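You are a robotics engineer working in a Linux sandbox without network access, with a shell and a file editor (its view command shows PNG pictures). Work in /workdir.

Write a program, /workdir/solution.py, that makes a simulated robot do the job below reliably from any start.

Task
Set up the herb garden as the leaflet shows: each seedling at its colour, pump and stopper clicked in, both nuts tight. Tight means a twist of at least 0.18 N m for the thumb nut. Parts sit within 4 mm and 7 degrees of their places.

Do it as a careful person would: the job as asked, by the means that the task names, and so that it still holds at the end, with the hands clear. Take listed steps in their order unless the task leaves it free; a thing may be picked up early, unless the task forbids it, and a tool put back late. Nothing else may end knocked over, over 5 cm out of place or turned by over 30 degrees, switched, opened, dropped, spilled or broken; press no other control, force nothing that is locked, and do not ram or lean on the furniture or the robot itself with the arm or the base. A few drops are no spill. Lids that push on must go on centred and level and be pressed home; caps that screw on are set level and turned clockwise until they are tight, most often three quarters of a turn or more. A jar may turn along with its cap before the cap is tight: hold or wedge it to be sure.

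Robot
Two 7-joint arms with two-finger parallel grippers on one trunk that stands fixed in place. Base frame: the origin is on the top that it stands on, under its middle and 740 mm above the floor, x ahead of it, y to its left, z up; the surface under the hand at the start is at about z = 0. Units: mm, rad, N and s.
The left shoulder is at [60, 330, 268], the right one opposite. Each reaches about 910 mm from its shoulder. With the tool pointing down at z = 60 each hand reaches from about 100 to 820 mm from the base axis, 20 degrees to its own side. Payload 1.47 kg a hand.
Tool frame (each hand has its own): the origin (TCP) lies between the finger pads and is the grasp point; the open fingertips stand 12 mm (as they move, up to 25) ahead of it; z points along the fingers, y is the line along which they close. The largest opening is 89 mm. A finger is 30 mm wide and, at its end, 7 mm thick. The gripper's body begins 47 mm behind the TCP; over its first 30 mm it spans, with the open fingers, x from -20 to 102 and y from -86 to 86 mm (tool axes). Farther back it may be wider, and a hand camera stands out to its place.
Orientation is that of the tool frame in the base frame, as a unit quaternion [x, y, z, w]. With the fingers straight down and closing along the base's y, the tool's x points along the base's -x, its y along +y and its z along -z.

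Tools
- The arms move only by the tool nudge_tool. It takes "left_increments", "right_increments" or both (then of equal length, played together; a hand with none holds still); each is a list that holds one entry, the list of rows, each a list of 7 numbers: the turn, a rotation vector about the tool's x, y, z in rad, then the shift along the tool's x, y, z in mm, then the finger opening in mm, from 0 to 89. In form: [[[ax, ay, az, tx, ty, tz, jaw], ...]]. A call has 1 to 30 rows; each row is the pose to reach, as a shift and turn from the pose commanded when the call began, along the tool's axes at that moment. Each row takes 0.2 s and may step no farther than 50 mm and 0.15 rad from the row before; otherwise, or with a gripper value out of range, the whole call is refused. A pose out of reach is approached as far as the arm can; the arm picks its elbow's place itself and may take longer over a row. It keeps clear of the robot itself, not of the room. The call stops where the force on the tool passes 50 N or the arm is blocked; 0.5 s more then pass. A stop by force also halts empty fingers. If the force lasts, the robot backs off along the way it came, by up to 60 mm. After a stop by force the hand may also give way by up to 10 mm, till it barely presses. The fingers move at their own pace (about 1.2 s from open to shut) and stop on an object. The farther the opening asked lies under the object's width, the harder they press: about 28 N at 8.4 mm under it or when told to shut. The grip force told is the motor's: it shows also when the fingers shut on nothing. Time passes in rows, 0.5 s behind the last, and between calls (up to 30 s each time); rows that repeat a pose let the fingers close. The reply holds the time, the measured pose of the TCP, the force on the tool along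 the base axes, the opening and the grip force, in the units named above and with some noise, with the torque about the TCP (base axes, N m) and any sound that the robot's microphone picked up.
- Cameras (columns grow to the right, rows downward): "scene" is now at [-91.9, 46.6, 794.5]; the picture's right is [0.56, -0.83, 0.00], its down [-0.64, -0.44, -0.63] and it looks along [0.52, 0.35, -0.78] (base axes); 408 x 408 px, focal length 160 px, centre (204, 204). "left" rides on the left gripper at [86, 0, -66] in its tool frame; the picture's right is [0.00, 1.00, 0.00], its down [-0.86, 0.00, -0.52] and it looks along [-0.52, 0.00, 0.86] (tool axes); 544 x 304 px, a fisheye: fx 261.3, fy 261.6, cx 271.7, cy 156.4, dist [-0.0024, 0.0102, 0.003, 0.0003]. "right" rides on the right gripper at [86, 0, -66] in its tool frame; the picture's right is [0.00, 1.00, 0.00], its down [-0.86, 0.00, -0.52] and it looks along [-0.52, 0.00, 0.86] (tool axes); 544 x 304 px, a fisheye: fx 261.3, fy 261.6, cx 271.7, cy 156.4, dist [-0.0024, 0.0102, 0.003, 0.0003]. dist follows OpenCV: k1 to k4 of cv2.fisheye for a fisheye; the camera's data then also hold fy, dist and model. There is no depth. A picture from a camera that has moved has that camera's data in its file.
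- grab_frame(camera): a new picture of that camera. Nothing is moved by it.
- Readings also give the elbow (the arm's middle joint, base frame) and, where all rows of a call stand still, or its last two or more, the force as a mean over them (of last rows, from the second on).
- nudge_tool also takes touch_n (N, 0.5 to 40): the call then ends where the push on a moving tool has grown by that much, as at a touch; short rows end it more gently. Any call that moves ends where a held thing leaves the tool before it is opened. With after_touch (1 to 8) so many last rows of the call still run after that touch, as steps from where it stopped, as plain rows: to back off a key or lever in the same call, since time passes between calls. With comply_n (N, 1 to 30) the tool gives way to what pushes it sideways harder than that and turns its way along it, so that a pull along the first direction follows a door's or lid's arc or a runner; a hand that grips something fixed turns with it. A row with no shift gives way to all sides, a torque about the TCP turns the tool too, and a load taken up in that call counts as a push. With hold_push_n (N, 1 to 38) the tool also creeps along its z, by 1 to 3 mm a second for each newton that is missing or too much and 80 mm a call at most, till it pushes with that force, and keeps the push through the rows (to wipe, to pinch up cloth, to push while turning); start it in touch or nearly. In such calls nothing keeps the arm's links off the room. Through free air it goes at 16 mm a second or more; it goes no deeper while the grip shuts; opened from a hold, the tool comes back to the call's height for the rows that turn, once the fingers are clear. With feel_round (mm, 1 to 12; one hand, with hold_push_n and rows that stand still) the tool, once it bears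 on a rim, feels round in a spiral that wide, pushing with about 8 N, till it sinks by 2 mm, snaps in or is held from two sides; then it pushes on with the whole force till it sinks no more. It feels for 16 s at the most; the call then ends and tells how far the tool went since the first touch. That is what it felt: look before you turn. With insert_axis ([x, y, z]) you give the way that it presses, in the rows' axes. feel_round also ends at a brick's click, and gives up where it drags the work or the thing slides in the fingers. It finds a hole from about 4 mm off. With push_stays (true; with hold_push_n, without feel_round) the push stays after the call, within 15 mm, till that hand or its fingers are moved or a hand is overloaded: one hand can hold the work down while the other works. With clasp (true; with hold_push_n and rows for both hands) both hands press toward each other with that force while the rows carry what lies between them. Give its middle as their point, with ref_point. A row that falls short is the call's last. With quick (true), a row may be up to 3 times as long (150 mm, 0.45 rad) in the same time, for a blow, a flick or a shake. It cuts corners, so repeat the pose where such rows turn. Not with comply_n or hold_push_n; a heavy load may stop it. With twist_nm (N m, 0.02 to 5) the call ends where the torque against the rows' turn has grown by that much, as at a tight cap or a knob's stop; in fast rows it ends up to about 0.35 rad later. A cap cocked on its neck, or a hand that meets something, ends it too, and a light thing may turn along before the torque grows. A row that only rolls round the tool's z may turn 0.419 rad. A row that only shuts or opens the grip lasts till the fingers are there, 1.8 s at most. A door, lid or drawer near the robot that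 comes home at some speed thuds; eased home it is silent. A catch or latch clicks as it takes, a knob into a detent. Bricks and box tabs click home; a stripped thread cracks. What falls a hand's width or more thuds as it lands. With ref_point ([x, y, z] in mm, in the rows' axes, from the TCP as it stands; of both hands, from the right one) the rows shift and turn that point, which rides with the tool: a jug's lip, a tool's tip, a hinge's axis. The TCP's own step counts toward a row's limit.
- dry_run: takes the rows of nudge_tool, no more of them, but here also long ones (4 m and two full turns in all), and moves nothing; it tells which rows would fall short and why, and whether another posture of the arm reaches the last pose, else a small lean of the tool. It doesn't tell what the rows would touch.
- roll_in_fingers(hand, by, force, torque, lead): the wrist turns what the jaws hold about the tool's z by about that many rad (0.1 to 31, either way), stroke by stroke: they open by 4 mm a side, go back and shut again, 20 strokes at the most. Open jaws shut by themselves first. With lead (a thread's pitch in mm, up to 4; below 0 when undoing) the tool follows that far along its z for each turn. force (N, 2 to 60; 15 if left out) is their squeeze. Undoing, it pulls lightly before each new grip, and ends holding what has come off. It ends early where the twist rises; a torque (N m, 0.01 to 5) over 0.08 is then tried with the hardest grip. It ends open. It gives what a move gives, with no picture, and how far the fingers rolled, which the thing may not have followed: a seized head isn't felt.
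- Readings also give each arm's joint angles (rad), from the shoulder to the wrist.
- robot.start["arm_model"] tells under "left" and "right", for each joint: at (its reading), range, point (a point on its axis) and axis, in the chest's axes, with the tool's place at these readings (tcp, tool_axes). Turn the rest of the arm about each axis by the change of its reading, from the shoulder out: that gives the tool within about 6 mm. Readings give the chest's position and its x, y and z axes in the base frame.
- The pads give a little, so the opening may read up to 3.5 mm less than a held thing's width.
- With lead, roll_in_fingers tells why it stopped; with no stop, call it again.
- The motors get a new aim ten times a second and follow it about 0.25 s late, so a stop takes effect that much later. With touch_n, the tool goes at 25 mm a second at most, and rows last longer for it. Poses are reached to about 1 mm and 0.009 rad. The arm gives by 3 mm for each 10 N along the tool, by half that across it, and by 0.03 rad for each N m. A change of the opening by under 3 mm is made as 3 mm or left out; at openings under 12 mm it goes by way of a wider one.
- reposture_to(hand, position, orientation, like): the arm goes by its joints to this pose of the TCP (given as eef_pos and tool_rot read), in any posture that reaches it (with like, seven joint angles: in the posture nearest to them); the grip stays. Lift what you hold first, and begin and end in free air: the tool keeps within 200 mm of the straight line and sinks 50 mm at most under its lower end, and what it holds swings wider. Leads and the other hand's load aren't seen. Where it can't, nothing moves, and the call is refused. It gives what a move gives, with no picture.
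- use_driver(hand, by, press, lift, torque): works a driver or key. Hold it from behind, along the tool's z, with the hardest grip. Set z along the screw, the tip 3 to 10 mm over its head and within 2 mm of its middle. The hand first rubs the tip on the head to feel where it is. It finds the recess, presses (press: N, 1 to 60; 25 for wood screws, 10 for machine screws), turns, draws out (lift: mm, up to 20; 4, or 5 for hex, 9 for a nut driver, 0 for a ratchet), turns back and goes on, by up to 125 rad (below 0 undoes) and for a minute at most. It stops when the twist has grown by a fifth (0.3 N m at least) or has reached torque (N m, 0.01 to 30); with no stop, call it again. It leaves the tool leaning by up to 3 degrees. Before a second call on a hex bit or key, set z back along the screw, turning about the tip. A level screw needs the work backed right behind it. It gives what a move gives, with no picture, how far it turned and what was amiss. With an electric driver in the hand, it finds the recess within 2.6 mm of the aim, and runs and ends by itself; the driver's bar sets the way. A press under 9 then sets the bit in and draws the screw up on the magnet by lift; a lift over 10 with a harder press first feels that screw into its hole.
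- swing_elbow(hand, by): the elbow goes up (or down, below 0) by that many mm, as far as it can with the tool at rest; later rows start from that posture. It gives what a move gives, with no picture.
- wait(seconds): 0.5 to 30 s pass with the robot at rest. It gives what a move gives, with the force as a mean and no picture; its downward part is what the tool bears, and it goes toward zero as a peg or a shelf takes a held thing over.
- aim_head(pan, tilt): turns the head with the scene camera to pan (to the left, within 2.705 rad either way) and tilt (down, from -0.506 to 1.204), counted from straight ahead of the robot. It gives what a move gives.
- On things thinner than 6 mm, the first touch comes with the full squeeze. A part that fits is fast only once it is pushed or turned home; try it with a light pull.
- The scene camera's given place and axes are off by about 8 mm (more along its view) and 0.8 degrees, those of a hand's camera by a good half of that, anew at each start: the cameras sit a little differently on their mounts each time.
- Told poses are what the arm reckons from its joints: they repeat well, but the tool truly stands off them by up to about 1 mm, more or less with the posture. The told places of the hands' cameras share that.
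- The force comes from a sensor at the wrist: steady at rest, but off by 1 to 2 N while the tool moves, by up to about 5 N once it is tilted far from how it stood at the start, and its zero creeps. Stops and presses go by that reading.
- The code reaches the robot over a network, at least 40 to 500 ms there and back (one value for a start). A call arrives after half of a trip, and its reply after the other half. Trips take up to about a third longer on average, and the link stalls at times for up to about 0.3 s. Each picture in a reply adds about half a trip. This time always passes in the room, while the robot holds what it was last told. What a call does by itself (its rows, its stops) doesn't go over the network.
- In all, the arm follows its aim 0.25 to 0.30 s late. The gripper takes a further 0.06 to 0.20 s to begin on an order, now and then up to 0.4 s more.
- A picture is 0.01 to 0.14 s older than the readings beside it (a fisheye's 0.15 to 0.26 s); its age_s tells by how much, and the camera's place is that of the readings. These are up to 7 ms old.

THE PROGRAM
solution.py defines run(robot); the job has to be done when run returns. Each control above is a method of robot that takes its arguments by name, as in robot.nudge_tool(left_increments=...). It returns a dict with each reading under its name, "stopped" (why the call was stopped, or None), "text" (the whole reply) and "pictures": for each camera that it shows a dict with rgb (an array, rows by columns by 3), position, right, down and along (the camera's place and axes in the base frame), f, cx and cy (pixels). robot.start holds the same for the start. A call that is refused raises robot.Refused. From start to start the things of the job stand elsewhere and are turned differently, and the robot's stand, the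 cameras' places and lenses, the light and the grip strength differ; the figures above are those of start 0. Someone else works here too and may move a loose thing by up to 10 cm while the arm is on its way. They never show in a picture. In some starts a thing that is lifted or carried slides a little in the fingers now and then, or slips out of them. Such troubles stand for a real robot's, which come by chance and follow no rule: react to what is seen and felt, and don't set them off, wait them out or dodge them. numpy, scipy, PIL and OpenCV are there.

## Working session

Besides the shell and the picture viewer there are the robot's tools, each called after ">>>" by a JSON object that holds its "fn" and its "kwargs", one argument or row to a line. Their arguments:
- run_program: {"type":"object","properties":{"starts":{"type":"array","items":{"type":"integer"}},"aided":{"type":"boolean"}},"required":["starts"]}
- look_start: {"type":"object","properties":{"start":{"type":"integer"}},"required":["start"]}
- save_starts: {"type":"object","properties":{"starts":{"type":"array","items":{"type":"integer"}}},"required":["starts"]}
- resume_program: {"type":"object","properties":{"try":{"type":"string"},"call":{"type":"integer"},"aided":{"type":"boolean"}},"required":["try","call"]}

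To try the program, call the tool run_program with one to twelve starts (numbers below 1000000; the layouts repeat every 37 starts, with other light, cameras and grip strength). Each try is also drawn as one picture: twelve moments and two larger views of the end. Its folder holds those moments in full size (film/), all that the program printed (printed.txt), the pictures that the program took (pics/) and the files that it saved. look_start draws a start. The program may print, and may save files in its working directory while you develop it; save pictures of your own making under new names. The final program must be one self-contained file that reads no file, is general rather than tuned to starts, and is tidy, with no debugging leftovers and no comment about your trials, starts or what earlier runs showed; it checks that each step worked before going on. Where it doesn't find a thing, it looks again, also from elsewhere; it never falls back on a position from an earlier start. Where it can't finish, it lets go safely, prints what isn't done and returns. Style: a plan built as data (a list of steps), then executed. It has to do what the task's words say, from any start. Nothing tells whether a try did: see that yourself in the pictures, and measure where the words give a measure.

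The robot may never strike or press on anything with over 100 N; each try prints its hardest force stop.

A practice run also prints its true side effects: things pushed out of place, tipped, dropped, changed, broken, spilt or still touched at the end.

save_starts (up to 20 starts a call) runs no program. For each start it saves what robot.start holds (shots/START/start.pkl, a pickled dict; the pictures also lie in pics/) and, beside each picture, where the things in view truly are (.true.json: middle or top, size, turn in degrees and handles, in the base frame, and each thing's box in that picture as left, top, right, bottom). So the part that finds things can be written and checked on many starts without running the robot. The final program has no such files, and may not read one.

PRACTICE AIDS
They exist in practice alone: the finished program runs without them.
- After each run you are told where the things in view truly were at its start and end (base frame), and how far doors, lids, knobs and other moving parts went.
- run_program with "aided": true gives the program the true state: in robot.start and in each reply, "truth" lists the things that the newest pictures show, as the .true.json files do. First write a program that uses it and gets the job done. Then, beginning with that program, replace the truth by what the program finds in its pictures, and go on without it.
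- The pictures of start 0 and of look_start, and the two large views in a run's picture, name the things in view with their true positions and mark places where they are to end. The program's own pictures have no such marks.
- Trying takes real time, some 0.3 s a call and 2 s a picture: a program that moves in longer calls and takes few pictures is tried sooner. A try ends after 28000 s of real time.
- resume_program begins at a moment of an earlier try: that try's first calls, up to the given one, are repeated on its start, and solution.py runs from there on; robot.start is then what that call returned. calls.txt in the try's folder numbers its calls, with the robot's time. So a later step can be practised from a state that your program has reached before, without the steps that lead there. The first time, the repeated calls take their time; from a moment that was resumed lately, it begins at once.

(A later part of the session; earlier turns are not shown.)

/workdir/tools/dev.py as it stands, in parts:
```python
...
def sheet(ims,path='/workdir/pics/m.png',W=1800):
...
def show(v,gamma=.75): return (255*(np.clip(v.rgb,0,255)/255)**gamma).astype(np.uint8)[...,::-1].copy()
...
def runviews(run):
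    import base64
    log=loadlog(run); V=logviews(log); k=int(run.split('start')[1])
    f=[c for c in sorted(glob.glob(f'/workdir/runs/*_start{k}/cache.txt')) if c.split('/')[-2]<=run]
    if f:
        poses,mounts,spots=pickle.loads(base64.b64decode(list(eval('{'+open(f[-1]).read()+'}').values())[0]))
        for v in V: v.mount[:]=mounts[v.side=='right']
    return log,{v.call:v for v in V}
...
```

```bash
cd /workdir; cat src/i_job.py src/j_steps.py; cat dev/notes.py dev/quick.py dev/exp5.py dev/record.py tools/build.py tools/dev.py tools/fake.py /tmp/t.py
```

```text
# ---------------------------------------------------------------- handling parts

SLIDE = np.array([4, 0.7, 4, 0.02, 0.12, 0.02])
SEEN = 0.25


class Worker:
    """Picks parts up, carries them and lets go of them."""

    def __init__(self, bench):
        self.bench = bench

    def hover(self, hand, tool, height):
        """Brings a hand to a height above a tool pose, or as near to that as it reaches."""
        bench = self.bench
        poses = np.array([raised(tool, height * share) for share in (1, 0.85, 0.7, 0.55)])
        joints, reached = hand.arm.postures(poses)
        goal = poses[np.argmax(reached & (hand.room(joints, [], bench.body(hand), hand.width)[1] > 3))]
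        if norm((origin(goal) - origin(hand.pose))[:2]) < 20 and norm(turn_between(goal, hand.pose)) < 0.3:
            hand.move(goal)
        else:
            bench.travel(hand, goal)

    def locate(self, thing, views, slack, turned=False):
        fit = measure(thing, views, slack, self.bench.scenery(thing.middle, thing), turned=turned)
        note("locate", thing, fit)
        if fit.quality < SEEN:
            raise Trouble(f"the {thing.name} is not where it was")
        self.bench.relocate(thing, fit.pose)

    def fetch(self, things, goal):
        """Takes one of the things into a hand that can bring it to a goal, by way of the table if need be."""
        grasp = best_grasp(self.bench, things, goal, self.bench.hands)
        if grasp is None:
            thing, spot = staging(self.bench, things, goal)
            hand = self.pick(best_grasp(self.bench, [thing], spot, self.bench.hands), spot)
            self.stand(hand, spot)
            grasp = best_grasp(self.bench, [thing], goal, self.bench.hands)
        return self.pick(grasp, goal)

    def pick(self, grasp, goal):
        if grasp is None:
            raise Trouble("the part is out of reach")
        hand, thing, kind = grasp.hand, grasp.thing, grasp.thing.kind
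        note("pick", grasp)
        hand.grip(kind.width + APPROACH_GAP)
        views = []
        for height, slack in ((headroom(kind) + 70, 14), (headroom(kind), 4)):
            self.hover(hand, grasp.tool, height)
            views.append(hand.look())
            self.locate(thing, views, slack, turned=len(views) == 1)
            grasp = best_grasp(self.bench, [thing], goal, [hand], stay=3)
            if grasp is None:
                raise Trouble(f"the {thing.name} needs another grasp")
        self.hover(hand, grasp.tool, headroom(kind) - 22)
        if hand.move(grasp.tool, step=5, touch_n=6) and hand.pose[2, 3] > grasp.tool[2, 3] + 2:
            raise Trouble(f"the fingers met something at the {thing.name}")
        hand.grip(kind.width - kind.squeeze)
        note("gripped", hand, grasp.tool)
        if not hand.holds(kind):
            raise Trouble(f"the fingers missed the {thing.name}")
        hand.load, hand.load_pose = thing, inverse(hand.pose) @ thing.pose @ grasp.turn
        hand.load_pose[1, 3] = inverse(grasp.grip)[1, 3]
        hand.move(raised(hand.pose, 12), step=4)
        hand.move(raised(hand.pose, headroom(kind) - 12), step=20)
        note("lifted", hand)
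        return hand

    def check_load(self, hand, view):
        """Finds how the load sits in the fingers now."""
        thing, tool = hand.load, hand.pose
        if not hand.holds(thing.kind):
            raise Trouble(f"the {thing.name} has slipped out of the fingers")
        pads = tool @ shift(z=finger_tips(hand.width) - PAD_BACK)
        fit = fit_model(thing.kind.model, tool @ hand.load_pose, [view], SLIDE, (10, 6, 4, 2.5, 2),
                        self.bench.scenery(origin(tool)), pads)
        note("load", hand, fit)
        if fit.quality > SEEN:
            hand.load_pose = inverse(tool) @ fit.pose
            view.screens[-1] = thing.kind.model, fit.pose

    def aim(self, hand, goal):
        """The turn of a goal's pose at which a hand best sets down its load."""
        kind = hand.load.kind
        costs = arriving(self.bench, hand, hand.load, Goal(goal.pose, goal.rise), inverse(hand.load_pose)[None])[:, 0]
        if not np.isfinite(costs.min()):
            raise Trouble(f"the {hand.load.name} cannot reach its place as it is held")
        return kind.turns[np.argmin(costs)]

    def release(self, hand):
        thing = hand.load
        thing.pose, hand.load = hand.pose @ hand.load_pose, None
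        hand.grip(max(hand.width + RELEASE_GAP, 16))
        hand.move(raised(hand.pose, headroom(thing.kind)), step=15)
        return thing

    def stand(self, hand, spot):
        """Stands the load on the table."""
        place = spot.pose @ self.aim(hand, spot)
        self.hover(hand, place @ inverse(hand.load_pose), spot.rise)
        self.check_load(hand, hand.look())
        tool = place @ inverse(hand.load_pose)
        hand.move(raised(tool, 8), step=5, touch_n=4)
        hand.move(raised(tool, -5), step=1.5, touch_n=3)
        note("stood", hand, tool)
        thing = self.release(hand)
        thing.pose = standing(origin(thing.pose) * (1, 1, 0), heading(thing.pose))
# ---------------------------------------------------------------- the steps of the leaflet

def lower(hand, tool, start):
    """Lowers the load from a height above a tool pose till it bears. Returns how far above the pose that is."""
    hand.settle(raised(tool, start))
    hand.move(raised(tool, -5), step=1.5, touch_n=4)
    note("lowered", hand, tool)
    return hand.pose[2, 3] - tool[2, 3]


def feel(hand, force, radius):
    down = (hand.pose[:3, :3].T @ -UP).tolist()
    reply = hand.nudge([hand.pose] * 2, hold_push_n=force, feel_round=radius, insert_axis=down)
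    note("felt", hand, hand.pose, extra(reply))


def click_in(hand, tool, start):
    if lower(hand, tool, start) > 5:
        feel(hand, 10, 4)
    hand.link.sounds = ""
    for _ in range(8):
        reply = hand.nudge([raised(hand.pose, -k) for k in (1, 2, 2, 2)])
        note("press", hand, tool, extra(reply))
        if hand.link.sounds or hand.reading("contact_force")[2] > 40:
            break
    for _ in range(3):
        force = hand.reading("contact_force")[2]
        if force > 4:
            hand.move(raised(hand.pose, 0.3 * force), step=3)
            note("eased", hand, tool)


def set_in(hand, tool, start):
    for _ in range(2):
        if lower(hand, tool, start) < 3:
            return
        feel(hand, 8, 4)
        if hand.pose[2, 3] - tool[2, 3] < 3:
            return
        start = hand.pose[2, 3] - tool[2, 3]
        tool = raised(hand.pose, -start)
    raise Trouble("it does not go in")


def drop_in(hand, tool, start):
    hand.settle(raised(tool, start))
    if hand.move(tool, step=4, touch_n=4):
        note("touched", hand, tool)


def screw_on(hand, tool, start):
    lower(hand, tool, start)
    for _ in range(4):
        reply = hand.link.call("roll_in_fingers", hand=hand.side, by=31, force=20, torque=0.25, lead=1.0)
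        note("rolled", hand, tool, extra(reply), hand.joints)
        if reply["stopped"]:
            break


@dataclass
class Step:
    """One part and its seat on a base; the heights above the seat for pictures and for the slow way in."""
    part: str
    base: str
    seat: np.ndarray
    looks: tuple
    start: float
    fit: object
    drop: float = 0.0


PLAN = [
    Step("pump", "tank", shift(RING_X, 0, TANK_FLOOR), (85, 22), 12, click_in),
    Step("deck", "tank", shift(z=LEDGE), (70, 22), 16, set_in),
    Step("stopper", "deck", shift(STOPPER_X, 0, DECK_THICK - FLANGE), (30,), 13, click_in),
    *(Step("basket", "deck", shift(*hole, DECK_THICK - BASKET_RIM), (45,), 34, drop_in, 10.5) for hole in HOLES.values()),
    *(Step(herb, "deck", shift(*hole, DECK_THICK - BASKET_RIM + BASKET_FLOOR), (65,), 20, set_in) for herb, hole in HOLES.items()),
    *(Step("post", "tank", shift(end * SOCKET_X, 0, SOCKET_FLOOR), (90, 62), 58, set_in) for end in ENDS),
    Step("lamp", "tank", shift(z=SOCKET_FLOOR + POST_SHOULDER), (70, 36), 32, set_in),
    *(Step("nut", "lamp", shift(end * SOCKET_X, 0, LAMP_THICK), (45, 20), 16, screw_on) for end in ENDS),
]


def carry_out(worker, step):
    bench = worker.bench
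    base = bench.named(step.base)[0]
    loose = [thing for thing in bench.named(step.part) if thing.base is None]

    def goal():
        return Goal(raised(base.pose @ step.seat, step.drop), step.looks[0], step.part == "nut")

    hand = worker.fetch(loose, goal())
    turn, views = worker.aim(hand, goal()), []
    for height in step.looks:
        worker.hover(hand, goal().pose @ turn @ inverse(hand.load_pose), height)
        views.append(hand.look())
        worker.check_load(hand, views[-1])
        try:
            worker.locate(base, views, 3)
        except Trouble:
            pass
    try:
        step.fit(hand, goal().pose @ turn @ inverse(hand.load_pose), step.start)
    finally:
        hand.look()
        thing = worker.release(hand)
        thing.base = base
        bench.update(thing, base.pose @ step.seat @ turn)
    worker.hover(hand, hand.pose, 60)
    view = hand.look()
    worker.locate(base, [view], 6)
    fit = measure(thing, [view], 4, bench.scenery(thing.middle, thing))
    note("locate", thing, fit)
    if fit.quality > SEEN:
        bench.update(thing, fit.pose)
_B=[]
def _f(v,n=1): return '['+' '.join(f'{x:.{n}f}' for x in v)+']'
def _d(a,b): return _f(carry(inverse(a),origin(b)))+_f(turn_between(a,b)/DEG)
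_out=open('notes.txt','w')
def note(what,*a):
    L=_B[0].link; s=f'{L.calls:4d} {L.readings["time_s"]:5.0f} {what} '
    if what=='locate': s+=f'{a[0].name} q{a[1].quality:.2f} n{a[1].count} {_d(a[0].pose,a[1].pose)} at {_f(origin(a[1].pose))} sp{_f(a[1].spread*[1,1,1,57,57,57])}'
    elif what=='pick': g=a[0]; s+=f'{g.thing.name} {g.hand.side} c{g.cost:.1f} pitch {np.degrees(np.arccos(-g.grip[2,2].clip(-1,1))):.0f} at {_f(origin(g.thing.pose))}'
    elif what=='load': h,f=a; s+=f'{h.load.name} q{f.quality:.2f} n{f.count} {_d(h.pose@h.load_pose,f.pose)} sp{_f(f.spread*[1,1,1,57,57,57])}'
    elif a and isinstance(a[0],Hand):
        h=a[0]; s+=f'{h.side} p{_f(origin(h.pose))} F{_f(h.reading("contact_force"))} M{_f(h.reading("moment"),2)} w{h.width} g{h.reading("grip_force")}'+(f' off{_f(origin(h.pose)-origin(a[1]))}' if len(a)>1 else '')+' '+' '.join(map(str,a[2:]))
    else: s+=' '.join(map(str,a))
    _out.write(s+'\n'); _out.flush()
_init=Bench.__init__
def _binit(self,robot): _init(self,robot); _B[:]=[self]
Bench.__init__=_binit
def extra(r): return {k:v for k,v in r.items() if not k.startswith(('left_','right_','chest','head','time_s','pictures','text','truth','stops so far')) and v}
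import base64,time,traceback
def prepare(robot):
    b=Bench(robot); key=str(robot.start['left_eef_pos'])
    if key in CACHE:
        poses,mounts,spots=_pickle.loads(base64.b64decode(CACHE[key]))
        for t,p in zip(b.things,poses): t.pose=p
        for h,m in zip(b.hands,mounts): h.mount[:]=m
        b.spots=spots.astype(float); b.unexplored=[]
    else:
        views=b.survey()
        for h in b.hands: b.calibrate(h,views)
        open('cache.txt','w').write(repr(key)+':'+repr(base64.b64encode(_pickle.dumps(([t.pose for t in b.things],[h.mount for h in b.hands],b.spots.astype(np.float16)))))+',\n')
    return b
def run(robot):
    b=prepare(robot); w=Worker(b)
    for step in PLAN:
        note('STEP',step.part,round(time.process_time()))
        try: carry_out(w,step)
        except Exception as e:
            print(step.part,repr(e)[:150]); note('FAIL',traceback.format_exc(limit=-3) if not isinstance(e,Trouble) else e)
            for h in b.hands:
                if h.load:
                    try: w.release(h)
                    except Trouble: pass
import pickle as _pickle
class _Recorder:
    def __init__(self, robot):
        self._r, self.start, self.Refused, self.log, self.n = robot, robot.start, robot.Refused, [], 0
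        self.log.append(('start', {}, robot.start))
    def __getattr__(self, name):
        def call(**kw):
            self.n += 1
            if self.n > 2000: raise SystemExit('budget')
            reply = getattr(self._r, name)(**kw)
            self.log.append((name, kw, reply))
            return reply
        return call
    def save(self):
        log = []
        for name, kw, reply in self.log:
            reply = dict(reply)
            reply['pictures'] = {c: {**p, 'rgb': cv2.imencode('.png', np.asarray(p['rgb'], np.uint8))[1].tobytes()} for c, p in reply.get('pictures', {}).items()}
            log.append((name, kw, reply))
        _pickle.dump(log, open('log.pkl', 'wb'))
_run = run
def run(robot):
    np.set_printoptions(suppress=True, precision=2, linewidth=200)
    rec = _Recorder(robot)
    try: _run(rec)
    finally: rec.save()
import glob,sys
src='\n\n'.join(open(f).read().rstrip('\n')+'\n' for f in sorted(glob.glob('/workdir/src/*.py')))
for extra in sys.argv[1:]:
    if extra.endswith('quick.py'): src+='\n\nCACHE={\n'+''.join(open(f).read() for f in sorted(glob.glob('/workdir/runs/*/cache.txt')))+'}\n'
    src+='\n\n'+open(extra).read()
open('/workdir/solution.py','w').write(src)
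import glob,sys,pickle,json,os
for _f in sorted(glob.glob('/workdir/src/*.py')): exec(compile(open(_f).read(),_f,'exec'))
np.set_printoptions(suppress=True,precision=2,linewidth=200)
CAM_AT=None
def loadpic(path):
    p=json.load(open(path[:-4]+'.json')); p['rgb']=cv2.imread(path)[...,::-1].copy(); return p
def mount_of():
    return pose_of((86,0,-66),np.array([[0,1,0],[-0.8559,0,-0.5171],[-0.5171,0,0.8559]]).T)
def loadview(path,mount,opening=89):
    p=loadpic(path); v=View(p,mount=mount); v.tool=v.told@inverse(mount_of()); v.screens=[(finger_pieces(opening),v.tool)]; return v
def draw(view,items,scale=3,crop=True,gamma=0.7,others=(),pad=15):
    im=cv2.resize((255*(np.clip(view.rgb,0,255)/255)**gamma).astype(np.uint8)[...,::-1],None,fx=scale,fy=scale,interpolation=cv2.INTER_CUBIC); allp=[]
    for pieces,pose in items:
        e=visible_edges(pieces,pose,view,others)
        if not len(e.points): continue
        px,n=e.seen(view,pose); f,_,t=find_edges(view,e,pose,2); allp.append(px)
        for a,b,w in zip(px,f,t):
            good=w*np.exp(-.5*norm(a-b)**2)>0.4
            cv2.circle(im,tuple(np.int32((a+0.5)*scale*16-8)),16,(255,255,0) if good else (0,0,255),-1,cv2.LINE_AA,4)
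    if crop and allp:
        a=np.vstack(allp); lo=np.maximum(a.min(0)-pad,0)*scale; hi=(a.max(0)+pad)*scale
        im=im[int(lo[1]):int(hi[1]),int(lo[0]):int(hi[0])]
    return im
def sheet(ims,path='/workdir/pics/m.png',W=1800):
    rows=[];cur=[];w=0
    for im in ims:
        im=im[:,:W]
        if w+im.shape[1]>W: rows.append(cur);cur=[];w=0
        cur.append(im);w+=im.shape[1]+2
    rows.append(cur); out=[]
    for r in rows:
        H=max(i.shape[0] for i in r); x=np.hstack([np.pad(i,((0,H-i.shape[0]+2),(0,2),(0,0))) for i in r]); out.append(np.pad(x,((0,0),(0,max(0,W+4-x.shape[1])),(0,0)))[:,:W+4])
    cv2.imwrite(path,np.vstack(out))
def say(n,f): print(n,origin(f.pose),'yaw %.2f lean %.2f q %.2f n %d'%(heading(f.pose)/DEG,lean(f.pose)/DEG,f.quality,f.count),f.spread*[1,1,1,57,57,57])
def loadlog(run):
    log=pickle.load(open(f'/workdir/runs/{run}/log.pkl','rb'))
    for n,kw,r in log:
        for p in r['pictures'].values(): p['rgb']=cv2.imdecode(np.frombuffer(p['rgb'],np.uint8),1)
    return log
def logviews(log):
    link=type('L',(),{})(); link.readings=dict(log[0][2]); hands={s:Hand(link,s) for s in('left','right')}; out=[]
    for i,(n,kw,r) in enumerate(log):
        link.readings.update(r)
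        if n=='grab_frame' and kw['camera'] in hands:
            v=hands[kw['camera']].view(r['pictures'][kw['camera']]); v.side=kw['camera']; v.call=i; v.readings=dict(link.readings); out.append(v)
    return out
def show(v,gamma=.75): return (255*(np.clip(v.rgb,0,255)/255)**gamma).astype(np.uint8)[...,::-1].copy()
NAMES={'tank':'tank','planting deck':'deck','grow lamp':'lamp','post':'post','pump':'pump','stopper':'stopper','basket':'basket','nut':'nut','basil':'basil','thyme':'thyme','mint':'mint','sage':'sage'}
def truths(k):
    T_={}
    for f in glob.glob(f'/workdir/shots/{k%37}/pics/*.true.json'):
        j=json.load(open(f))
        for t in (j if isinstance(j,list) else j.get('things',[])): T_[t['name'],tuple(t['centre'])]=t
    out=[]
    for t in T_.values():
        for a,b in NAMES.items():
            if a in t['name']:
                c=np.array(t['centre']); P=standing(c,t['yaw']*DEG); h=KINDS[b].height
                if b=='pump' and t['tilt']>45: P=P@spin(y=-np.pi/2)
                out.append((b,P@shift(z=-h/2),t))
    return out
def tri(*obs):
    A=np.zeros((3,3));b=np.zeros(3)
    for v,p in obs:
        r=v.rays(np.array(p,float)); M=np.eye(3)-np.outer(r,r); A+=M; b+=M@origin(v.pose)
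    return np.linalg.solve(A,b)
def wallof(log):
    st=log[0][2]; p=st['pictures']; link=type('L',(),{})(); link.readings=dict(st)
    sc=View(p['scene'],gains=white_balance(p['scene']))
    return find_wall([sc]+[Hand(link,s).view(p[s]) for s in('left','right')]), sc.onto(sc.centre,0.)
def runviews(run):
    import base64
    log=loadlog(run); V=logviews(log); k=int(run.split('start')[1])
    f=[c for c in sorted(glob.glob(f'/workdir/runs/*_start{k}/cache.txt')) if c.split('/')[-2]<=run]
    if f:
        poses,mounts,spots=pickle.loads(base64.b64decode(list(eval('{'+open(f[-1]).read()+'}').values())[0]))
        for v in V: v.mount[:]=mounts[v.side=='right']
    return log,{v.call:v for v in V}
def crop(v,point,r=50,scale=3,gamma=.75):
    c=np.int32(v.project(np.array(point,float))); im=np.pad(show(v,gamma),((r,r),(r,r),(0,0))); c=np.clip(c,0,v.size-1)
    return cv2.resize(im[c[1]:c[1]+2*r,c[0]:c[0]+2*r],None,fx=scale,fy=scale,interpolation=cv2.INTER_CUBIC)
def cached_bench(k):
    import base64
    exec(open('/workdir/tools/fake.py').read(),globals())
    f=sorted(glob.glob(f'/workdir/runs/*_start{k}/cache.txt'))[-1]
    poses,mounts,spots=pickle.loads(base64.b64decode(list(eval('{'+open(f).read()+'}').values())[0]))[:3]
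    b=Bench(Fake(k%37)); b.unexplored=[]; b.spots=spots.astype(float)
    for t,p in zip(b.things,poses): t.pose=p
    return b
# kinematic stand-in for the robot, for checking plans without the simulator
class Fake:
    class Refused(Exception): pass
    def __init__(s,k):
        s.start=pickle.load(open(f'/workdir/shots/{k}/start.pkl','rb')); s.st={a:b for a,b in s.start.items()}; s.arm={h:Arm(s.start,h) for h in('left','right')}; s.rows=0
    def reply(s,**kw): return {**s.st,'stopped':None,'text':'',**kw}
    def nudge_tool(s,**kw):
        for h in s.arm:
            if h+'_increments' not in kw: continue
            rows=np.array(kw[h+'_increments'][0]); assert 1<=len(rows)<=30,len(rows)
            P=pose_of(s.st[h+'_eef_pos'],Rotation.from_quat(s.st[h+'_tool_rot']).as_matrix()); prev=P; q=np.array(s.st[h+'_joint angles'])
            for r in rows:
                N=displaced(P,np.r_[r[3:6],r[:3]]); assert norm(origin(N)-origin(prev))<50 and norm(turn_between(prev,N))<.15; prev=N
                q[0]+=q[2]*.1; q[2]*=.9
                q=s.arm[h].postures([N],q)[0][0]
            s.st.update({h+'_eef_pos':origin(N),h+'_tool_rot':Rotation.from_matrix(N[:3,:3]).as_quat(),h+'_joint angles':q,h+'_gripper_width':rows[-1,6]}); s.st['time_s']=round(s.st['time_s']+.2*len(rows)+.6,1)
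        return s.reply()
    def grab_frame(s,camera): return s.reply()
    def swing_elbow(s,hand,by): return s.reply()
    def reposture_to(s,hand,position,orientation,like):
        s.st.update({hand+'_eef_pos':position,hand+'_tool_rot':orientation,hand+'_joint angles':like}); s.st['time_s']+=2; return s.reply()
exec(open('/workdir/tools/dev.py').read()); exec(open('/workdir/tools/fake.py').read())
os.chdir('/tmp'); exec(open('/workdir/dev/notes.py').read()); import time,traceback
f=Fake(6); b=Bench(f); b.unexplored=[]
for t,(n,P) in zip(b.things,pickle.load(open('/workdir/runs/015_start6/things.pkl','rb'))): t.pose=P
log=loadlog('015_start6'); V=logviews(log)[:16]
ch=Chart(V,b.wall,*b.area,4.0); b.spots=ch.bare_spots(); print((b.spots[:,2]>50).sum(),len(b.spots))
Hand.look=lambda s:type('V',(),{'screens':[0]})()
measure=lambda thing,*a,**k:Fit(thing.pose,1,1,np.zeros(6)); fit_model=lambda m,p,*a,**k:Fit(p,1,1,np.zeros(6)); Hand.holds=lambda s,k:True
Fake.roll_in_fingers=lambda s,**k:s.reply()
w=Worker(b)
for step in PLAN:
    t=time.time()
    try: carry_out(w,step)
    except Trouble as e:
        print(e)
        for h in b.hands: h.load=None
    print(step.part,b.link.calls,b.link.readings['time_s'],round(time.time()-t,1))
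```

View /workdir/start0/pics/000_scene.png

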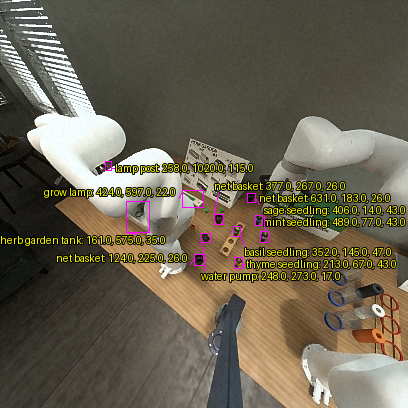

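```bash
cd /workdir; ls runs; ls runs/016_start2; ls pics | head -50; grep -n -A200 'STEP post' runs/016_start2/notes.txt | cut -c1-330 | head -90
```

```text
002_start1
005_start3
006_start3
007_start3
008_start3
009_start3
010_start3
011_start3
012_start3
013_start0
013_start17
013_start23
013_start34
013_start35
013_start6
014_start37
014_start43
014_start51
014_start57
014_start60
014_start64
014_start70
014_start71
015_start23
015_start6
015_start70
016_start2
016_start23
016_start3
016_start6
cache.txt
calls.txt
film
film.png
log.pkl
notes.txt
pics
printed.txt
solution.py
m.png
m2.png
m3.png
m4.png
145: 455   768 STEP post 70
146- 455   768 pick post left c0.1 pitch 0 at [207.4 713.1 6.0]
147- 467   786 locate post q0.70 n145 [-6.7 1.4 0.1][1.3 2.1 10.4] at [200.6 712.8 6.0] sp[0.4 0.2 0.0 0.2 0.3 1.5]
148- 469   788 locate post q0.60 n335 [-2.8 0.3 -0.0][0.1 0.8 1.8] at [197.9 712.0 6.1] sp[0.3 0.1 0.0 0.1 0.2 0.9]
149- 472   794 gripped left p[204.4 712.3 188.7] F[0.2 -0.1 0.5] M[-0.11 -0.04 -0.02] w16.0 g25.5 off[-0.2 -0.2 -0.0] 
150- 474   798 lifted left p[204.4 712.1 280.1] F[-0.1 0.5 -0.3] M[-0.12 -0.04 -0.02] w16.0 g25.0 
151- 477   801 load post q0.24 n135 [-4.7 0.6 0.1][0.2 1.3 0.0] sp[2.7 0.4 1.5 0.2 0.9 1.1]
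152- 477   801 locate tank q0.89 n203 [-2.8 0.5 0.0][0.0 0.0 1.9] at [296.8 259.0 0.0] sp[0.1 0.2 0.0 0.0 0.0 0.1]
153- 479   803 load post q0.29 n139 [-4.6 1.9 -3.4][0.6 1.3 -0.1] sp[1.8 0.3 1.2 0.2 0.6 1.1]
154- 479   803 locate tank q0.87 n412 [0.1 -0.2 0.0][0.0 0.0 0.0] at [296.6 259.0 0.0] sp[0.1 0.2 0.0 0.0 0.0 0.1]
155- 485   818 lowered left p[316.3 422.3 188.5] F[-0.3 -0.7 0.4] M[-0.17 -0.03 -0.03] w16.0 g25.5 off[0.2 -0.1 -3.8] 
156- 490   823 locate tank q0.82 n204 [-0.1 0.3 0.0][0.0 0.0 0.0] at [296.9 259.1 0.0] sp[0.2 0.3 0.0 0.0 0.0 0.1]
157- 490   823 locate post q0.41 n122 [0.4 0.2 -0.0][0.0 0.0 0.9] at [316.7 421.6 6.0] sp[0.3 0.2 0.0 0.0 0.0 1.9]
158: 490   823 STEP post 71
159- 490   823 pick post left c0.1 pitch 0 at [152.3 681.6 6.1]
160- 495   830 locate post q0.67 n148 [-6.3 1.4 0.1][1.6 2.3 11.1] at [145.9 681.1 6.0] sp[0.4 0.2 0.0 0.2 0.3 1.3]
161- 497   832 locate post q0.68 n327 [-0.6 0.8 -0.0][0.4 0.2 0.0] at [145.0 681.5 6.0] sp[0.3 0.2 0.0 0.1 0.2 0.8]
162- 500   838 gripped left p[148.9 681.6 189.2] F[0.0 0.1 0.1] M[-0.10 -0.06 0.00] w16.0 g24.4 off[0.1 -0.1 0.4] 
163- 502   842 lifted left p[148.8 681.9 280.7] F[-0.6 0.0 -0.8] M[-0.05 -0.10 -0.02] w16.0 g24.6 
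164- 508   851 load post q0.39 n127 [-4.1 0.0 0.0][0.0 1.2 -0.2] sp[2.4 0.5 1.8 0.2 0.7 1.1]
165- 508   851 locate tank q0.75 n195 [0.8 -0.5 0.0][0.0 0.0 0.1] at [296.3 258.4 0.0] sp[0.2 0.2 0.0 0.0 0.0 0.1]
166- 510   853 load post q0.42 n127 [-0.1 0.0 1.0][-0.1 -0.2 -0.1] sp[2.2 0.4 1.7 0.2 0.7 1.1]
167- 510   853 locate tank q0.69 n365 [-0.2 -0.2 0.0][0.0 0.0 0.1] at [296.1 258.6 0.0] sp[0.1 0.2 0.0 0.0 0.0 0.1]
168- 514   864 lowered left p[277.4 95.4 189.3] F[0.6 0.9 0.0] M[0.03 -0.07 -0.02] w16.0 g24.3 off[-0.1 0.1 1.0] 
169- 519   870 locate tank q0.73 n199 [-0.2 -0.4 0.0][0.0 0.0 0.1] at [295.8 258.8 0.0] sp[0.2 0.3 0.0 0.0 0.0 0.1]
170- 519   870 locate post q0.53 n124 [0.2 0.7 0.0][0.0 0.0 0.3] at [276.7 96.6 6.0] sp[0.3 0.2 0.0 0.0 0.0 1.7]
171- 519   870 STEP lamp 72
172- 519   870 pick lamp right c0.4 pitch 10 at [451.2 273.9 25.7]
173- 532   891 locate lamp q0.91 n260 [6.4 -1.9 -12.3][-0.6 -0.8 -0.1] at [452.1 280.3 13.3] sp[0.3 1.3 0.8 0.5 1.9 0.1]
174- 534   893 locate lamp q0.86 n440 [0.2 0.7 -0.9][2.1 0.4 -0.0] at [451.4 280.4 12.4] sp[0.3 1.0 0.4 0.4 1.4 0.0]
175- 537   899 gripped right p[451.8 278.5 40.4] F[0.8 1.1 -1.1] M[0.13 0.05 -0.05] w46.0 g25.9 off[-0.6 -0.0 0.1] 
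176- 539   902 lifted right p[452.5 278.5 86.2] F[0.8 0.9 -3.2] M[-0.09 0.12 0.02] w46.0 g25.3 
177- 543   906 load lamp q0.59 n94 [0.4 -0.6 0.8][-0.7 -2.0 -0.5] sp[3.9 0.1 1.0 1.0 0.7 0.3]
178- 543   906 locate tank q0.00 n0 [0.0 -0.0 0.0][0.0 0.0 0.0] at [295.8 258.8 0.0] sp[3.0 3.0 0.0 0.0 0.0 1.0]
179- 545   908 load lamp q0.61 n96 [0.0 0.1 0.2][-0.8 0.3 -0.0] sp[3.9 0.1 1.0 1.0 0.6 0.3]
180- 545   908 locate tank q0.00 n0 [0.0 -0.0 0.0][0.0 0.0 0.0] at [295.8 258.8 0.0] sp[3.0 3.0 0.0 0.0 0.0 1.0]
181- 549   915 lowered right p[295.6 256.9 236.6] F[0.8 0.9 -1.1] M[0.27 0.04 0.02] w46.0 g25.6 off[0.2 0.4 13.6] 
182- 550   924 felt right p[300.3 256.7 222.6] F[0.1 0.7 -2.2] M[0.09 0.11 0.05] w46.0 g25.8 off[0.0 0.0 0.0] {'stopped': 'stopped in row 2 (right hand): it sank and bears again, or is held from two sides; the commanded pose is now the measured one', "right joints allow a turn about the tool's z of": [3.665, -2.967], 'the right 
183- 555   928 locate tank q0.64 n134 [-0.0 0.6 0.0][0.0 0.0 -0.4] at [296.4 258.8 0.0] sp[0.2 0.8 0.0 0.0 0.0 0.2]
184- 555   928 locate lamp q0.89 n251 [-1.9 1.5 0.0][0.0 0.0 0.1] at [298.1 260.5 196.0] sp[0.1 0.6 0.0 0.0 0.0 0.0]
185- 555   928 STEP nut 73
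186- 555   928 pick nut left c0.7 pitch 0 at [559.4 -24.7 0.0]
187- 569   950 locate nut q0.46 n60 [-0.7 -3.7 0.0][0.0 0.0 0.0] at [558.7 -28.4 0.0] sp[0.3 0.3 0.0 0.0 0.0 0.0]
188- 571   952 locate nut q0.29 n145 [0.8 0.1 0.0][0.0 0.0 0.0] at [559.5 -28.3 0.0] sp[0.2 0.3 0.0 0.0 0.0 0.0]
189- 574   956 gripped left p[559.8 -28.7 28.6] F[0.4 0.2 0.5] M[-0.08 0.02 -0.02] w27.3 g25.9 off[0.3 -0.4 0.2] 
190- 576   959 lifted left p[559.5 -28.2 75.8] F[0.1 0.3 0.1] M[-0.08 -0.01 -0.02] w27.3 g25.6 
191- 581   968 load nut q0.43 n60 [-6.4 0.7 -2.5][0.3 3.7 0.0] sp[0.7 0.3 1.0 1.1 3.5 1.1]
192- 581   968 locate lamp q0.57 n180 [-0.2 -0.4 0.0][0.0 0.0 -0.4] at [297.7 260.8 196.0] sp[0.2 0.5 0.0 0.0 0.0 0.1]
193- 583   969 load nut q0.67 n60 [0.9 0.2 -0.9][0.2 -1.1 -0.1] sp[0.5 0.3 0.5 1.0 3.1 1.1]
194- 583   969 locate lamp q0.52 n328 [-0.7 -0.1 0.0][0.0 0.0 -0.1] at [297.7 261.5 196.0] sp[0.1 0.4 0.0 0.0 0.0 0.1]
195- 587   975 lowered left p[316.6 427.9 253.1] F[0.2 0.3 0.6] M[-0.08 0.02 -0.01] w27.3 g25.9 off[0.3 0.5 8.8] 
196- 588   996 rolled left p[316.9 427.9 249.9] F[0.3 0.5 0.1] M[-0.11 0.01 -0.02] w0.0 g14.2 off[0.6 0.5 5.6] {'stopped': 'the grip shut on nothing', 'heard': 'thud', 'fingers rolled': 3.142, 'strokes': 2} [ 0.48 -0.88 -0.61  2.54 -0.49  1.44 -0.51]
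197- 593  1001 locate lamp q0.80 n183 [3.3 0.5 0.0][0.0 0.0 0.4] at [297.7 258.2 196.0] sp[0.2 0.4 0.0 0.0 0.0 0.1]
198- 593  1001 locate nut q0.16 n62 [-1.4 3.0 0.0][0.0 0.0 -0.0] at [317.5 417.6 212.0] sp[0.6 0.5 0.0 0.0 0.0 0.0]
199- 593  1001 STEP nut 75
200- 593  1001 pick nut right c1.0 pitch 0 at [399.1 32.6 0.0]
201- 603  1018 locate nut q0.46 n60 [9.6 5.2 0.0][0.0 0.0 0.0] at [408.7 37.8 0.0] sp[0.3 0.3 0.0 0.0 0.0 0.0]
202- 605  1020 locate nut q0.34 n147 [0.3 -0.2 0.0][0.0 0.0 0.0] at [409.0 37.6 0.0] sp[0.3 0.2 0.0 0.0 0.0 0.0]
203- 608  1025 gripped right p[408.8 38.2 29.4] F[0.4 0.4 -0.7] M[-0.04 0.06 0.00] w27.7 g26.9 off[-0.2 0.6 1.0] 
204- 610  1028 lifted right p[409.4 37.9 76.0] F[0.9 0.7 -0.9] M[-0.10 0.12 -0.01] w27.7 g27.3 
205- 614  1035 load nut q0.58 n69 [-3.1 0.5 -5.0][0.3 3.3 0.0] sp[0.6 0.3 0.7 1.0 3.2 1.1]
206- 614  1035 locate lamp q0.65 n174 [-0.3 0.6 0.0][0.0 0.0 0.2] at [298.4 258.4 196.0] sp[0.1 0.2 0.0 0.0 0.0 0.1]
207- 616  1037 load nut q0.60 n67 [0.4 0.1 0.1][0.0 -4.0 0.0] sp[1.0 0.3 0.5 1.0 3.6 1.1]
208- 616  1037 locate lamp q0.60 n320 [0.0 0.1 0.0][0.0 0.0 0.0] at [298.5 258.4 196.0] sp[0.1 0.2 0.0 0.0 0.0 0.1]
209- 620  1043 lowered right p[276.2 94.9 253.4] F[0.9 0.7 -0.5] M[-0.10 0.11 0.00] w27.7 g27.0 off[0.5 0.0 7.1] 
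210- 621  1063 rolled right p[275.8 95.5 250.6] F[0.8 0.6 -1.0] M[-0.07 0.11 0.00] w0.0 g18.1 off[0.1 0.6 4.3] {'stopped': 'the grip shut on nothing', 'heard': 'thud', 'fingers rolled': 1.92, 'strokes': 2} [ 0.83 -0.    0.27  1.98  0.01  1.15 -0.52]
211- 626  1068 locate lamp q0.90 n71 [1.1 -0.1 0.0][0.0 0.0 -0.2] at [298.3 257.3 196.0] sp[0.5 0.4 0.0 0.0 0.0 0.2]
212- 626  1068 locate nut q0.07 n62 [-2.0 -5.2 0.0][0.0 0.0 -0.0] at [277.6 101.1 211.8] sp[1.3 0.5 0.0 0.0 0.0 0.0]
```

```bash
cd /workdir; cat > /tmp/a.py <<'E'
exec(open('/workdir/tools/dev.py').read())
log,V=runviews('016_start2')
print(sorted(V)[-16:])
ims=[cv2.resize(show(V[k]),None,fx=1.6,fy=1.6,interpolation=cv2.INTER_CUBIC) for k in (543,555,571,581,583,616)]
sheet(ims)
print(log[550][2]['text']); print(log[588][2]['text']); print(log[588][1])
E
python3 /tmp/a.py
```

```text
[543, 545, 551, 555, 569, 571, 581, 583, 589, 593, 603, 605, 614, 616, 622, 626]
time_s: 923.6
left_eef_pos: [62.5, 729.6, 499.9]
left_tool_rot: [0.709, 0.705, -0.001, -0.001]
left_contact_force: [-0.2, 0.3, -0.1]
left_mean force: [-0.26, 0.22, -0.06]
left_moment: [-0.09, -0.05, -0.02]
left_gripper_width: 25.4
left_grip_force: 0.0
left_joint angles: [-1.543, -0.099, -0.017, 1.347, -0.003, 1.894, 0.002]
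left_elbow: [60.0, 352.9, 565.0]
right_eef_pos: [300.3, 256.7, 222.6]
right_tool_rot: [0.746, 0.662, 0.05, -0.04]
right_contact_force: [0.1, 0.7, -2.2]
right_mean force: [0.35, 0.28, 3.82]
right_moment: [0.09, 0.11, 0.05]
right_gripper_width: 46.0
right_grip_force: 25.8
right_joint angles: [1.164, 0.471, 0.01, 1.456, 0.028, 1.089, -0.29]
right_elbow: [130.9, -165.0, 504.9]
right joints allow a turn about the tool's z of: [3.665, -2.967]
the right tool went since the first touch: [4.8, -0.6, -13.7]
chest position: [0.1, -0.0, 267.9]
chest axes: [[1.0, 0.0, 0.0], [0.0, 1.0, 0.0], [0.0, 0.0, 1.0]]
head pan, tilt: [0.478, 1.077]
stops so far: 1, the hardest at 60 N
stopped in row 2 (right hand): it sank and bears again, or is held from two sides; the commanded pose is now the measured one
time_s: 996.3
left_eef_pos: [316.9, 427.9, 249.9]
left_tool_rot: [0.945, -0.325, -0.02, -0.008]
left_contact_force: [0.3, 0.5, 0.1]
left_mean force: [0.18, 0.41, 0.14]
left_moment: [-0.11, 0.01, -0.02]
left_gripper_width: 0.0
left_grip_force: 14.2
left_joint angles: [0.485, -0.878, -0.614, 2.536, -0.489, 1.438, -0.513]
left_elbow: [-100.9, 448.9, 488.1]
right_eef_pos: [60.5, -729.0, 500.4]
right_tool_rot: [-0.706, 0.708, -0.002, -0.002]
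right_contact_force: [0.7, 0.7, -0.9]
right_mean force: [0.63, 0.73, -0.93]
right_moment: [-0.09, 0.09, 0.0]
right_gripper_width: 55.8
right_grip_force: 0.1
right_joint angles: [-1.546, -0.106, -0.019, 1.356, -0.002, 1.887, 0.007]
right_elbow: [59.0, -350.9, 565.1]
chest position: [0.1, -0.0, 267.9]
chest axes: [[1.0, 0.0, 0.0], [0.0, 1.0, 0.0], [0.0, 0.0, 1.0]]
head pan, tilt: [0.478, 1.077]
heard: thud
stops so far: 1, the hardest at 60 N
fingers rolled: 3.142
strokes: 2
stopped: the grip shut on nothing
{'hand': 'left', 'by': 31, 'force': 20, 'torque': 0.25, 'lead': 1.0}
```

View /workdir/pics/m.png

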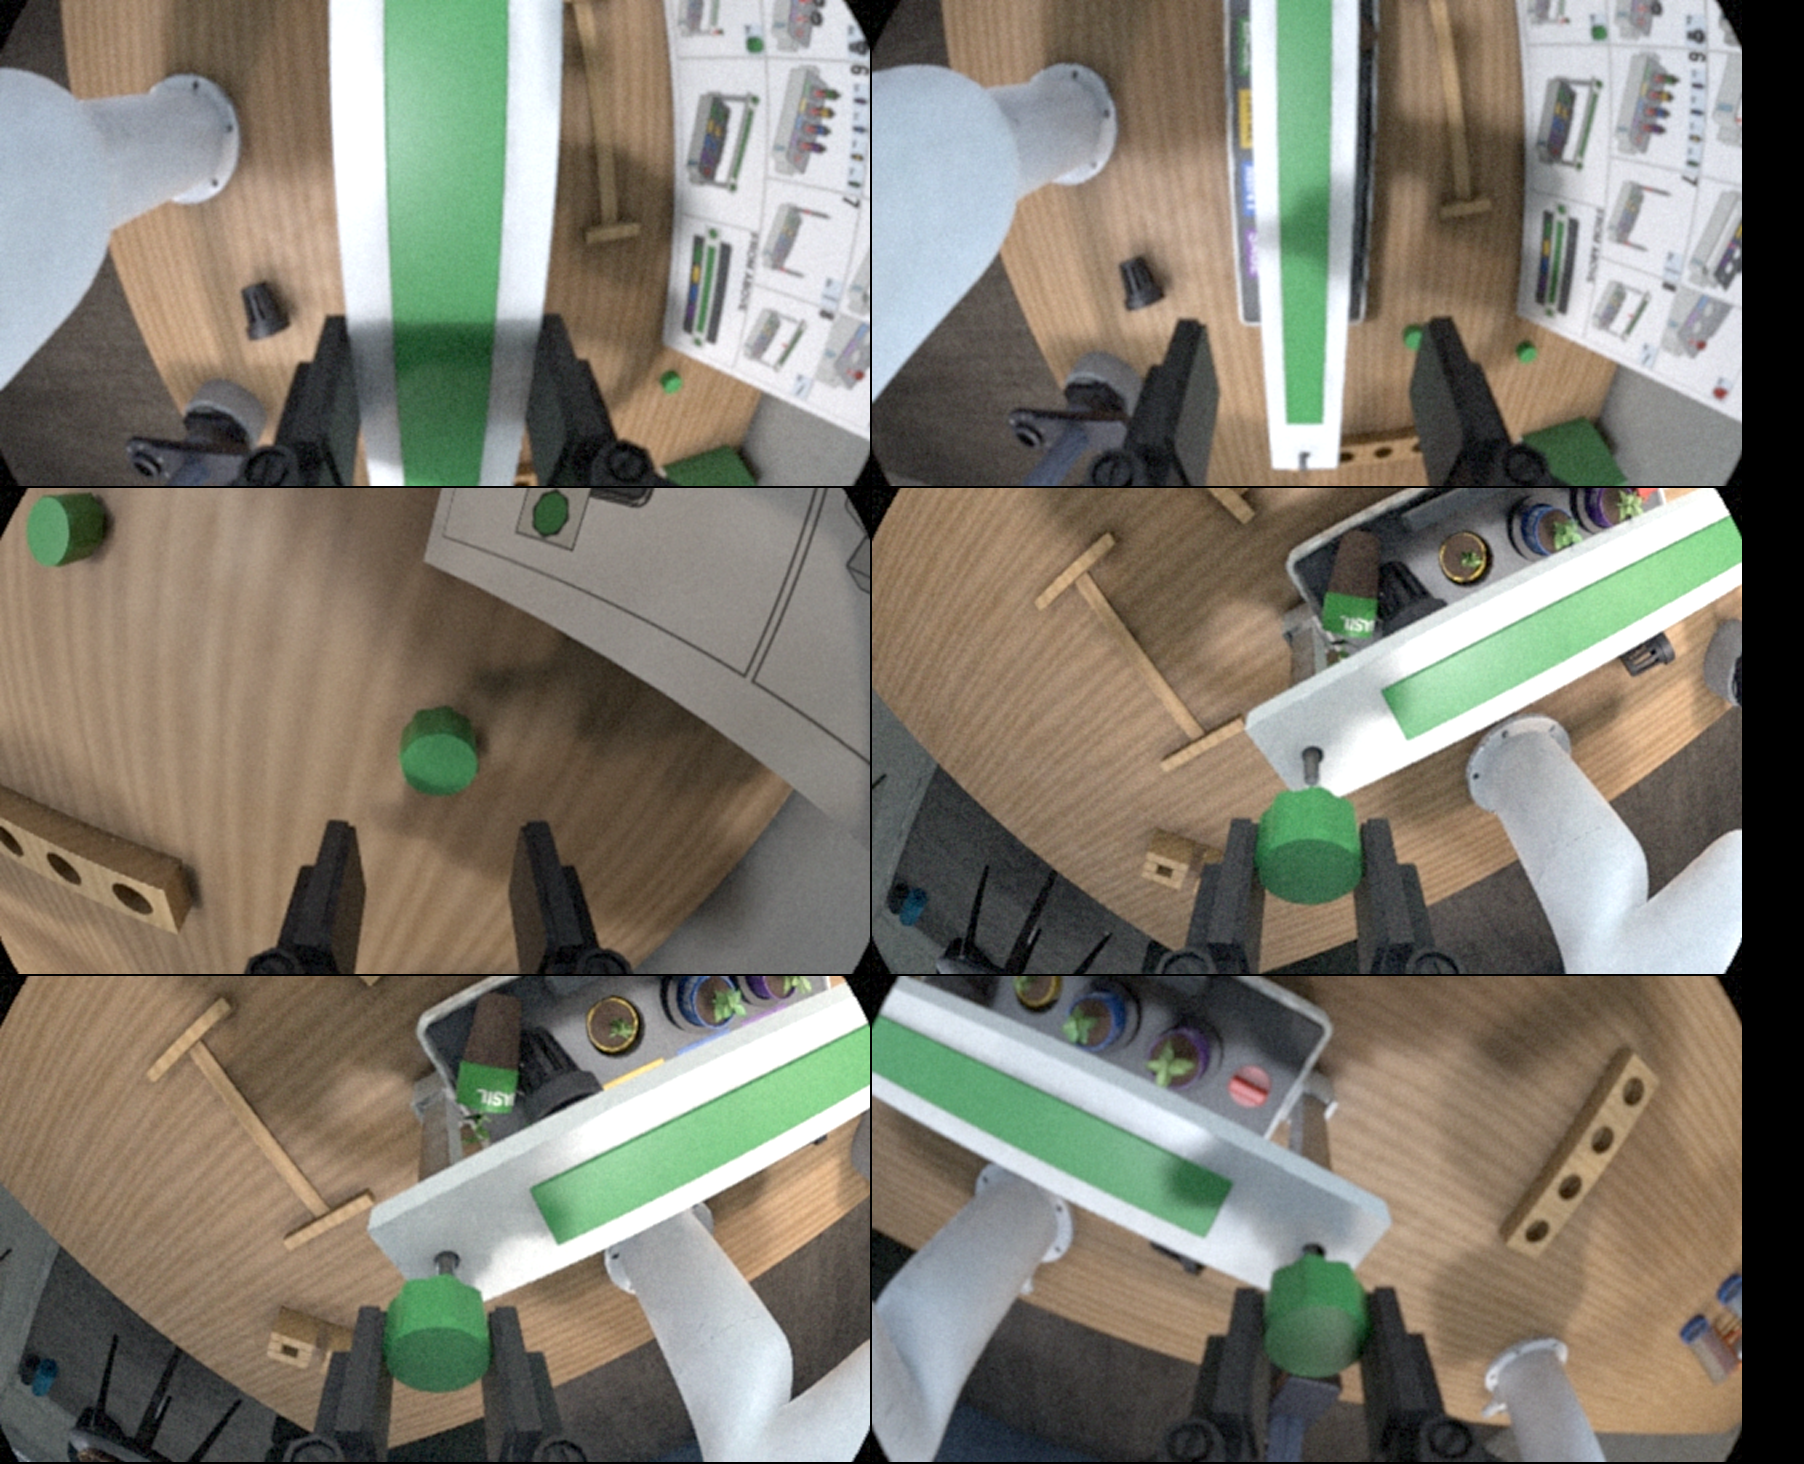

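```bash
cd /workdir; cat > /tmp/a.py <<'E'
exec(open('/workdir/tools/dev.py').read())
ims=[]
def cr(v,c,r=45,s=5): 
    im=show(v)[c[1]-r:c[1]+r,c[0]-r:c[0]+r]; return cv2.resize(im,None,fx=s,fy=s,interpolation=cv2.INTER_CUBIC)
log,V=runviews('016_start2')
ims+=[cr(V[581],(275,175),30,7),cr(V[583],(279,180),30,7),cr(V[614],(275,175),30,7),cr(V[581],(274,220),44,5),cr(V[614],(274,220),44,5),cr(V[571],(274,165),35,6),cr(V[605],(274,165),35,6)]
print(V[581].rgb[160:190:2,275].round())
sheet(ims)
E
python3 /tmp/a.py; grep -h -B1 -A1 'press\|felt' runs/016_start2/notes.txt | cut -c1-260 | head -40
```

```text
[[142. 149. 155.]
 [ 34.  36.  43.]
 [ 37.  40.  43.]
 [ 58.  59.  59.]
 [ 72.  75.  72.]
 [ 74.  76.  71.]
 [ 90.  87.  84.]
 [ 87.  86.  81.]
 [ 89.  93.  87.]
 [ 77.  82.  78.]
 [ 87.  92.  96.]
 [103. 107. 113.]
 [ 87.  96. 100.]
 [101. 138. 111.]
 [ 72. 148.  87.]]
 130   254 lowered right p[286.0 148.8 57.2] F[0.7 0.4 0.3] M[-0.10 0.10 -0.02] w33.5 g24.1 off[0.7 0.9 3.7] 
 131   256 press right p[286.0 149.0 57.1] F[1.2 -0.2 3.8] M[-0.08 0.10 -0.03] w33.5 g24.7 off[0.7 1.1 3.6] {"right joints allow a turn about the tool's z of": [3.84, -3.316]}
 132   257 press right p[286.0 149.5 57.1] F[0.2 -0.7 7.3] M[-0.08 0.19 -0.01] w33.5 g24.1 off[0.7 1.6 3.6] {"right joints allow a turn about the tool's z of": [3.84, -3.316]}
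 133   259 press right p[286.1 149.6 57.0] F[-0.8 -2.5 11.3] M[-0.13 0.24 0.01] w33.5 g24.3 off[0.8 1.7 3.5] {"right joints allow a turn about the tool's z of": [3.84, -3.316]}
 134   260 press right p[286.6 150.1 57.0] F[-1.2 -3.6 14.8] M[-0.11 0.29 0.02] w33.5 g24.5 off[1.3 2.2 3.5] {"right joints allow a turn about the tool's z of": [3.84, -3.316]}
 135   261 press right p[286.7 150.2 57.0] F[-1.5 -4.0 18.0] M[-0.10 0.32 0.03] w33.5 g24.0 off[1.4 2.3 3.5] {"right joints allow a turn about the tool's z of": [3.84, -3.316]}
 136   263 press right p[286.9 150.5 56.9] F[-2.4 -5.8 22.0] M[-0.15 0.33 0.03] w33.5 g24.7 off[1.6 2.6 3.4] {"right joints allow a turn about the tool's z of": [3.84, -3.316]}
 137   264 press right p[287.5 151.8 56.7] F[-2.3 -6.8 25.5] M[-0.20 0.27 0.02] w33.5 g24.4 off[2.2 3.9 3.2] {"right joints allow a turn about the tool's z of": [3.84, -3.316]}
 138   266 press right p[287.5 151.9 56.7] F[-3.7 -7.4 28.9] M[-0.24 0.25 0.02] w33.5 g24.2 off[2.2 4.0 3.2] {"right joints allow a turn about the tool's z of": [3.84, -3.316]}
 139   267 eased right p[287.5 152.0 56.6] F[0.7 0.3 11.2] M[-0.02 0.15 -0.01] w33.5 g24.1 off[2.2 4.1 3.1] 
--
 201   354 lowered right p[284.4 139.4 99.2] F[0.9 0.8 0.9] M[-0.12 0.11 -0.02] w8.2 g28.0 off[0.2 -0.0 2.0] 
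 202   356 press right p[284.2 139.7 99.1] F[0.8 0.6 4.1] M[-0.17 0.10 -0.01] w8.2 g27.5 off[0.0 0.3 1.9] {"right joints allow a turn about the tool's z of": [3.84, -2.967]}
 203   357 press right p[284.1 139.7 99.0] F[1.0 -1.0 7.8] M[-0.26 0.13 -0.01] w8.2 g27.6 off[-0.1 0.3 1.8] {"right joints allow a turn about the tool's z of": [3.84, -2.967]}
 204   358 press right p[284.2 139.9 98.9] F[-0.3 -1.7 11.4] M[-0.28 0.17 -0.01] w8.2 g27.7 off[0.0 0.5 1.7] {"right joints allow a turn about the tool's z of": [3.84, -2.967]}
 205   360 press right p[284.6 140.6 98.9] F[-0.9 -3.2 14.7] M[-0.31 0.19 -0.01] w8.2 g28.3 off[0.4 1.2 1.7] {"right joints allow a turn about the tool's z of": [3.84, -2.967]}
 206   361 press right p[284.7 141.1 98.0] F[-1.0 -3.5 17.1] M[-0.50 0.22 -0.02] w8.2 g27.8 off[0.5 1.7 0.8] {"right joints allow a turn about the tool's z of": [3.84, -2.967], 'heard': 'snap'}
 207   363 eased right p[284.6 141.0 98.0] F[2.5 2.5 6.5] M[-0.39 0.16 -0.01] w8.2 g27.1 off[0.4 1.6 0.8] 
--
 393   640 lowered left p[305.0 297.7 118.3] F[0.2 0.5 0.6] M[-0.11 -0.02 -0.01] w32.0 g16.5 off[-0.0 0.5 16.8] 
 394   647 felt left p[309.4 298.2 94.5] F[-0.4 0.8 0.6] M[-0.14 0.02 0.00] w32.0 g16.3 off[0.0 0.0 0.0] {'stopped': 'stopped in row 2 (left hand): it sank and bears again, or is held from two sides; the commanded pose is now the measured one', "left joints al
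 399   652 locate deck q0.56 n290 [-1.5 -2.1 0.0][0.0 0.0 1.2] at [292.7 258.5 58.0] sp[0.2 0.2 0.0 0.0 0.0 0.1]
--
 422   691 lowered right p[295.2 240.0 106.6] F[1.0 1.7 0.2] M[-0.05 0.13 -0.01] w32.4 g17.9 off[0.1 0.5 4.2] 
 423   709 felt right p[294.8 239.9 105.8] F[1.9 1.6 7.2] M[-0.21 0.11 -0.04] w32.4 g18.0 off[0.0 0.0 0.0] {"right joints allow a turn about the tool's z of": [3.665, -3.142], 'the right tool went since the first touch': [-0.4, -0.1, -0.9]}
 425   711 lowered right p[295.1 239.5 105.8] F[0.8 0.7 0.3] M[-0.19 0.10 -0.01] w32.4 g18.7 off[0.3 -0.4 3.4] 
 426   728 felt right p[294.1 240.6 104.2] F[1.5 0.8 7.5] M[-0.19 0.08 0.03] w32.4 g16.2 off[0.0 0.0 0.0] {"right joints allow a turn about the tool's z of": [3.665, -3.142], 'the right tool went since the first touch': [-0.9, 0.0, -1.6]}
 431   734 locate deck q0.47 n316 [0.1 1.2 0.0][0.0 0.0 -1.4] at [295.5 256.5 58.0] sp[0.1 0.2 0.0 0.0 0.0 0.1]
--
 549   915 lowered right p[295.6 256.9 236.6] F[0.8 0.9 -1.1] M[0.27 0.04 0.02] w46.0 g25.6 off[0.2 0.4 13.6] 
 550   924 felt right p[300.3 256.7 222.6] F[0.1 0.7 -2.2] M[0.09 0.11 0.05] w46.0 g25.8 off[0.0 0.0 0.0] {'stopped': 'stopped in row 2 (right hand): it sank and bears again, or is held from two sides; the commanded pose is now the measured one', "right joints
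 555   928 locate tank q0.64 n134 [-0.0 0.6 0.0][0.0 0.0 -0.4] at [296.4 258.8 0.0] sp[0.2 0.8 0.0 0.0 0.0 0.2]
```

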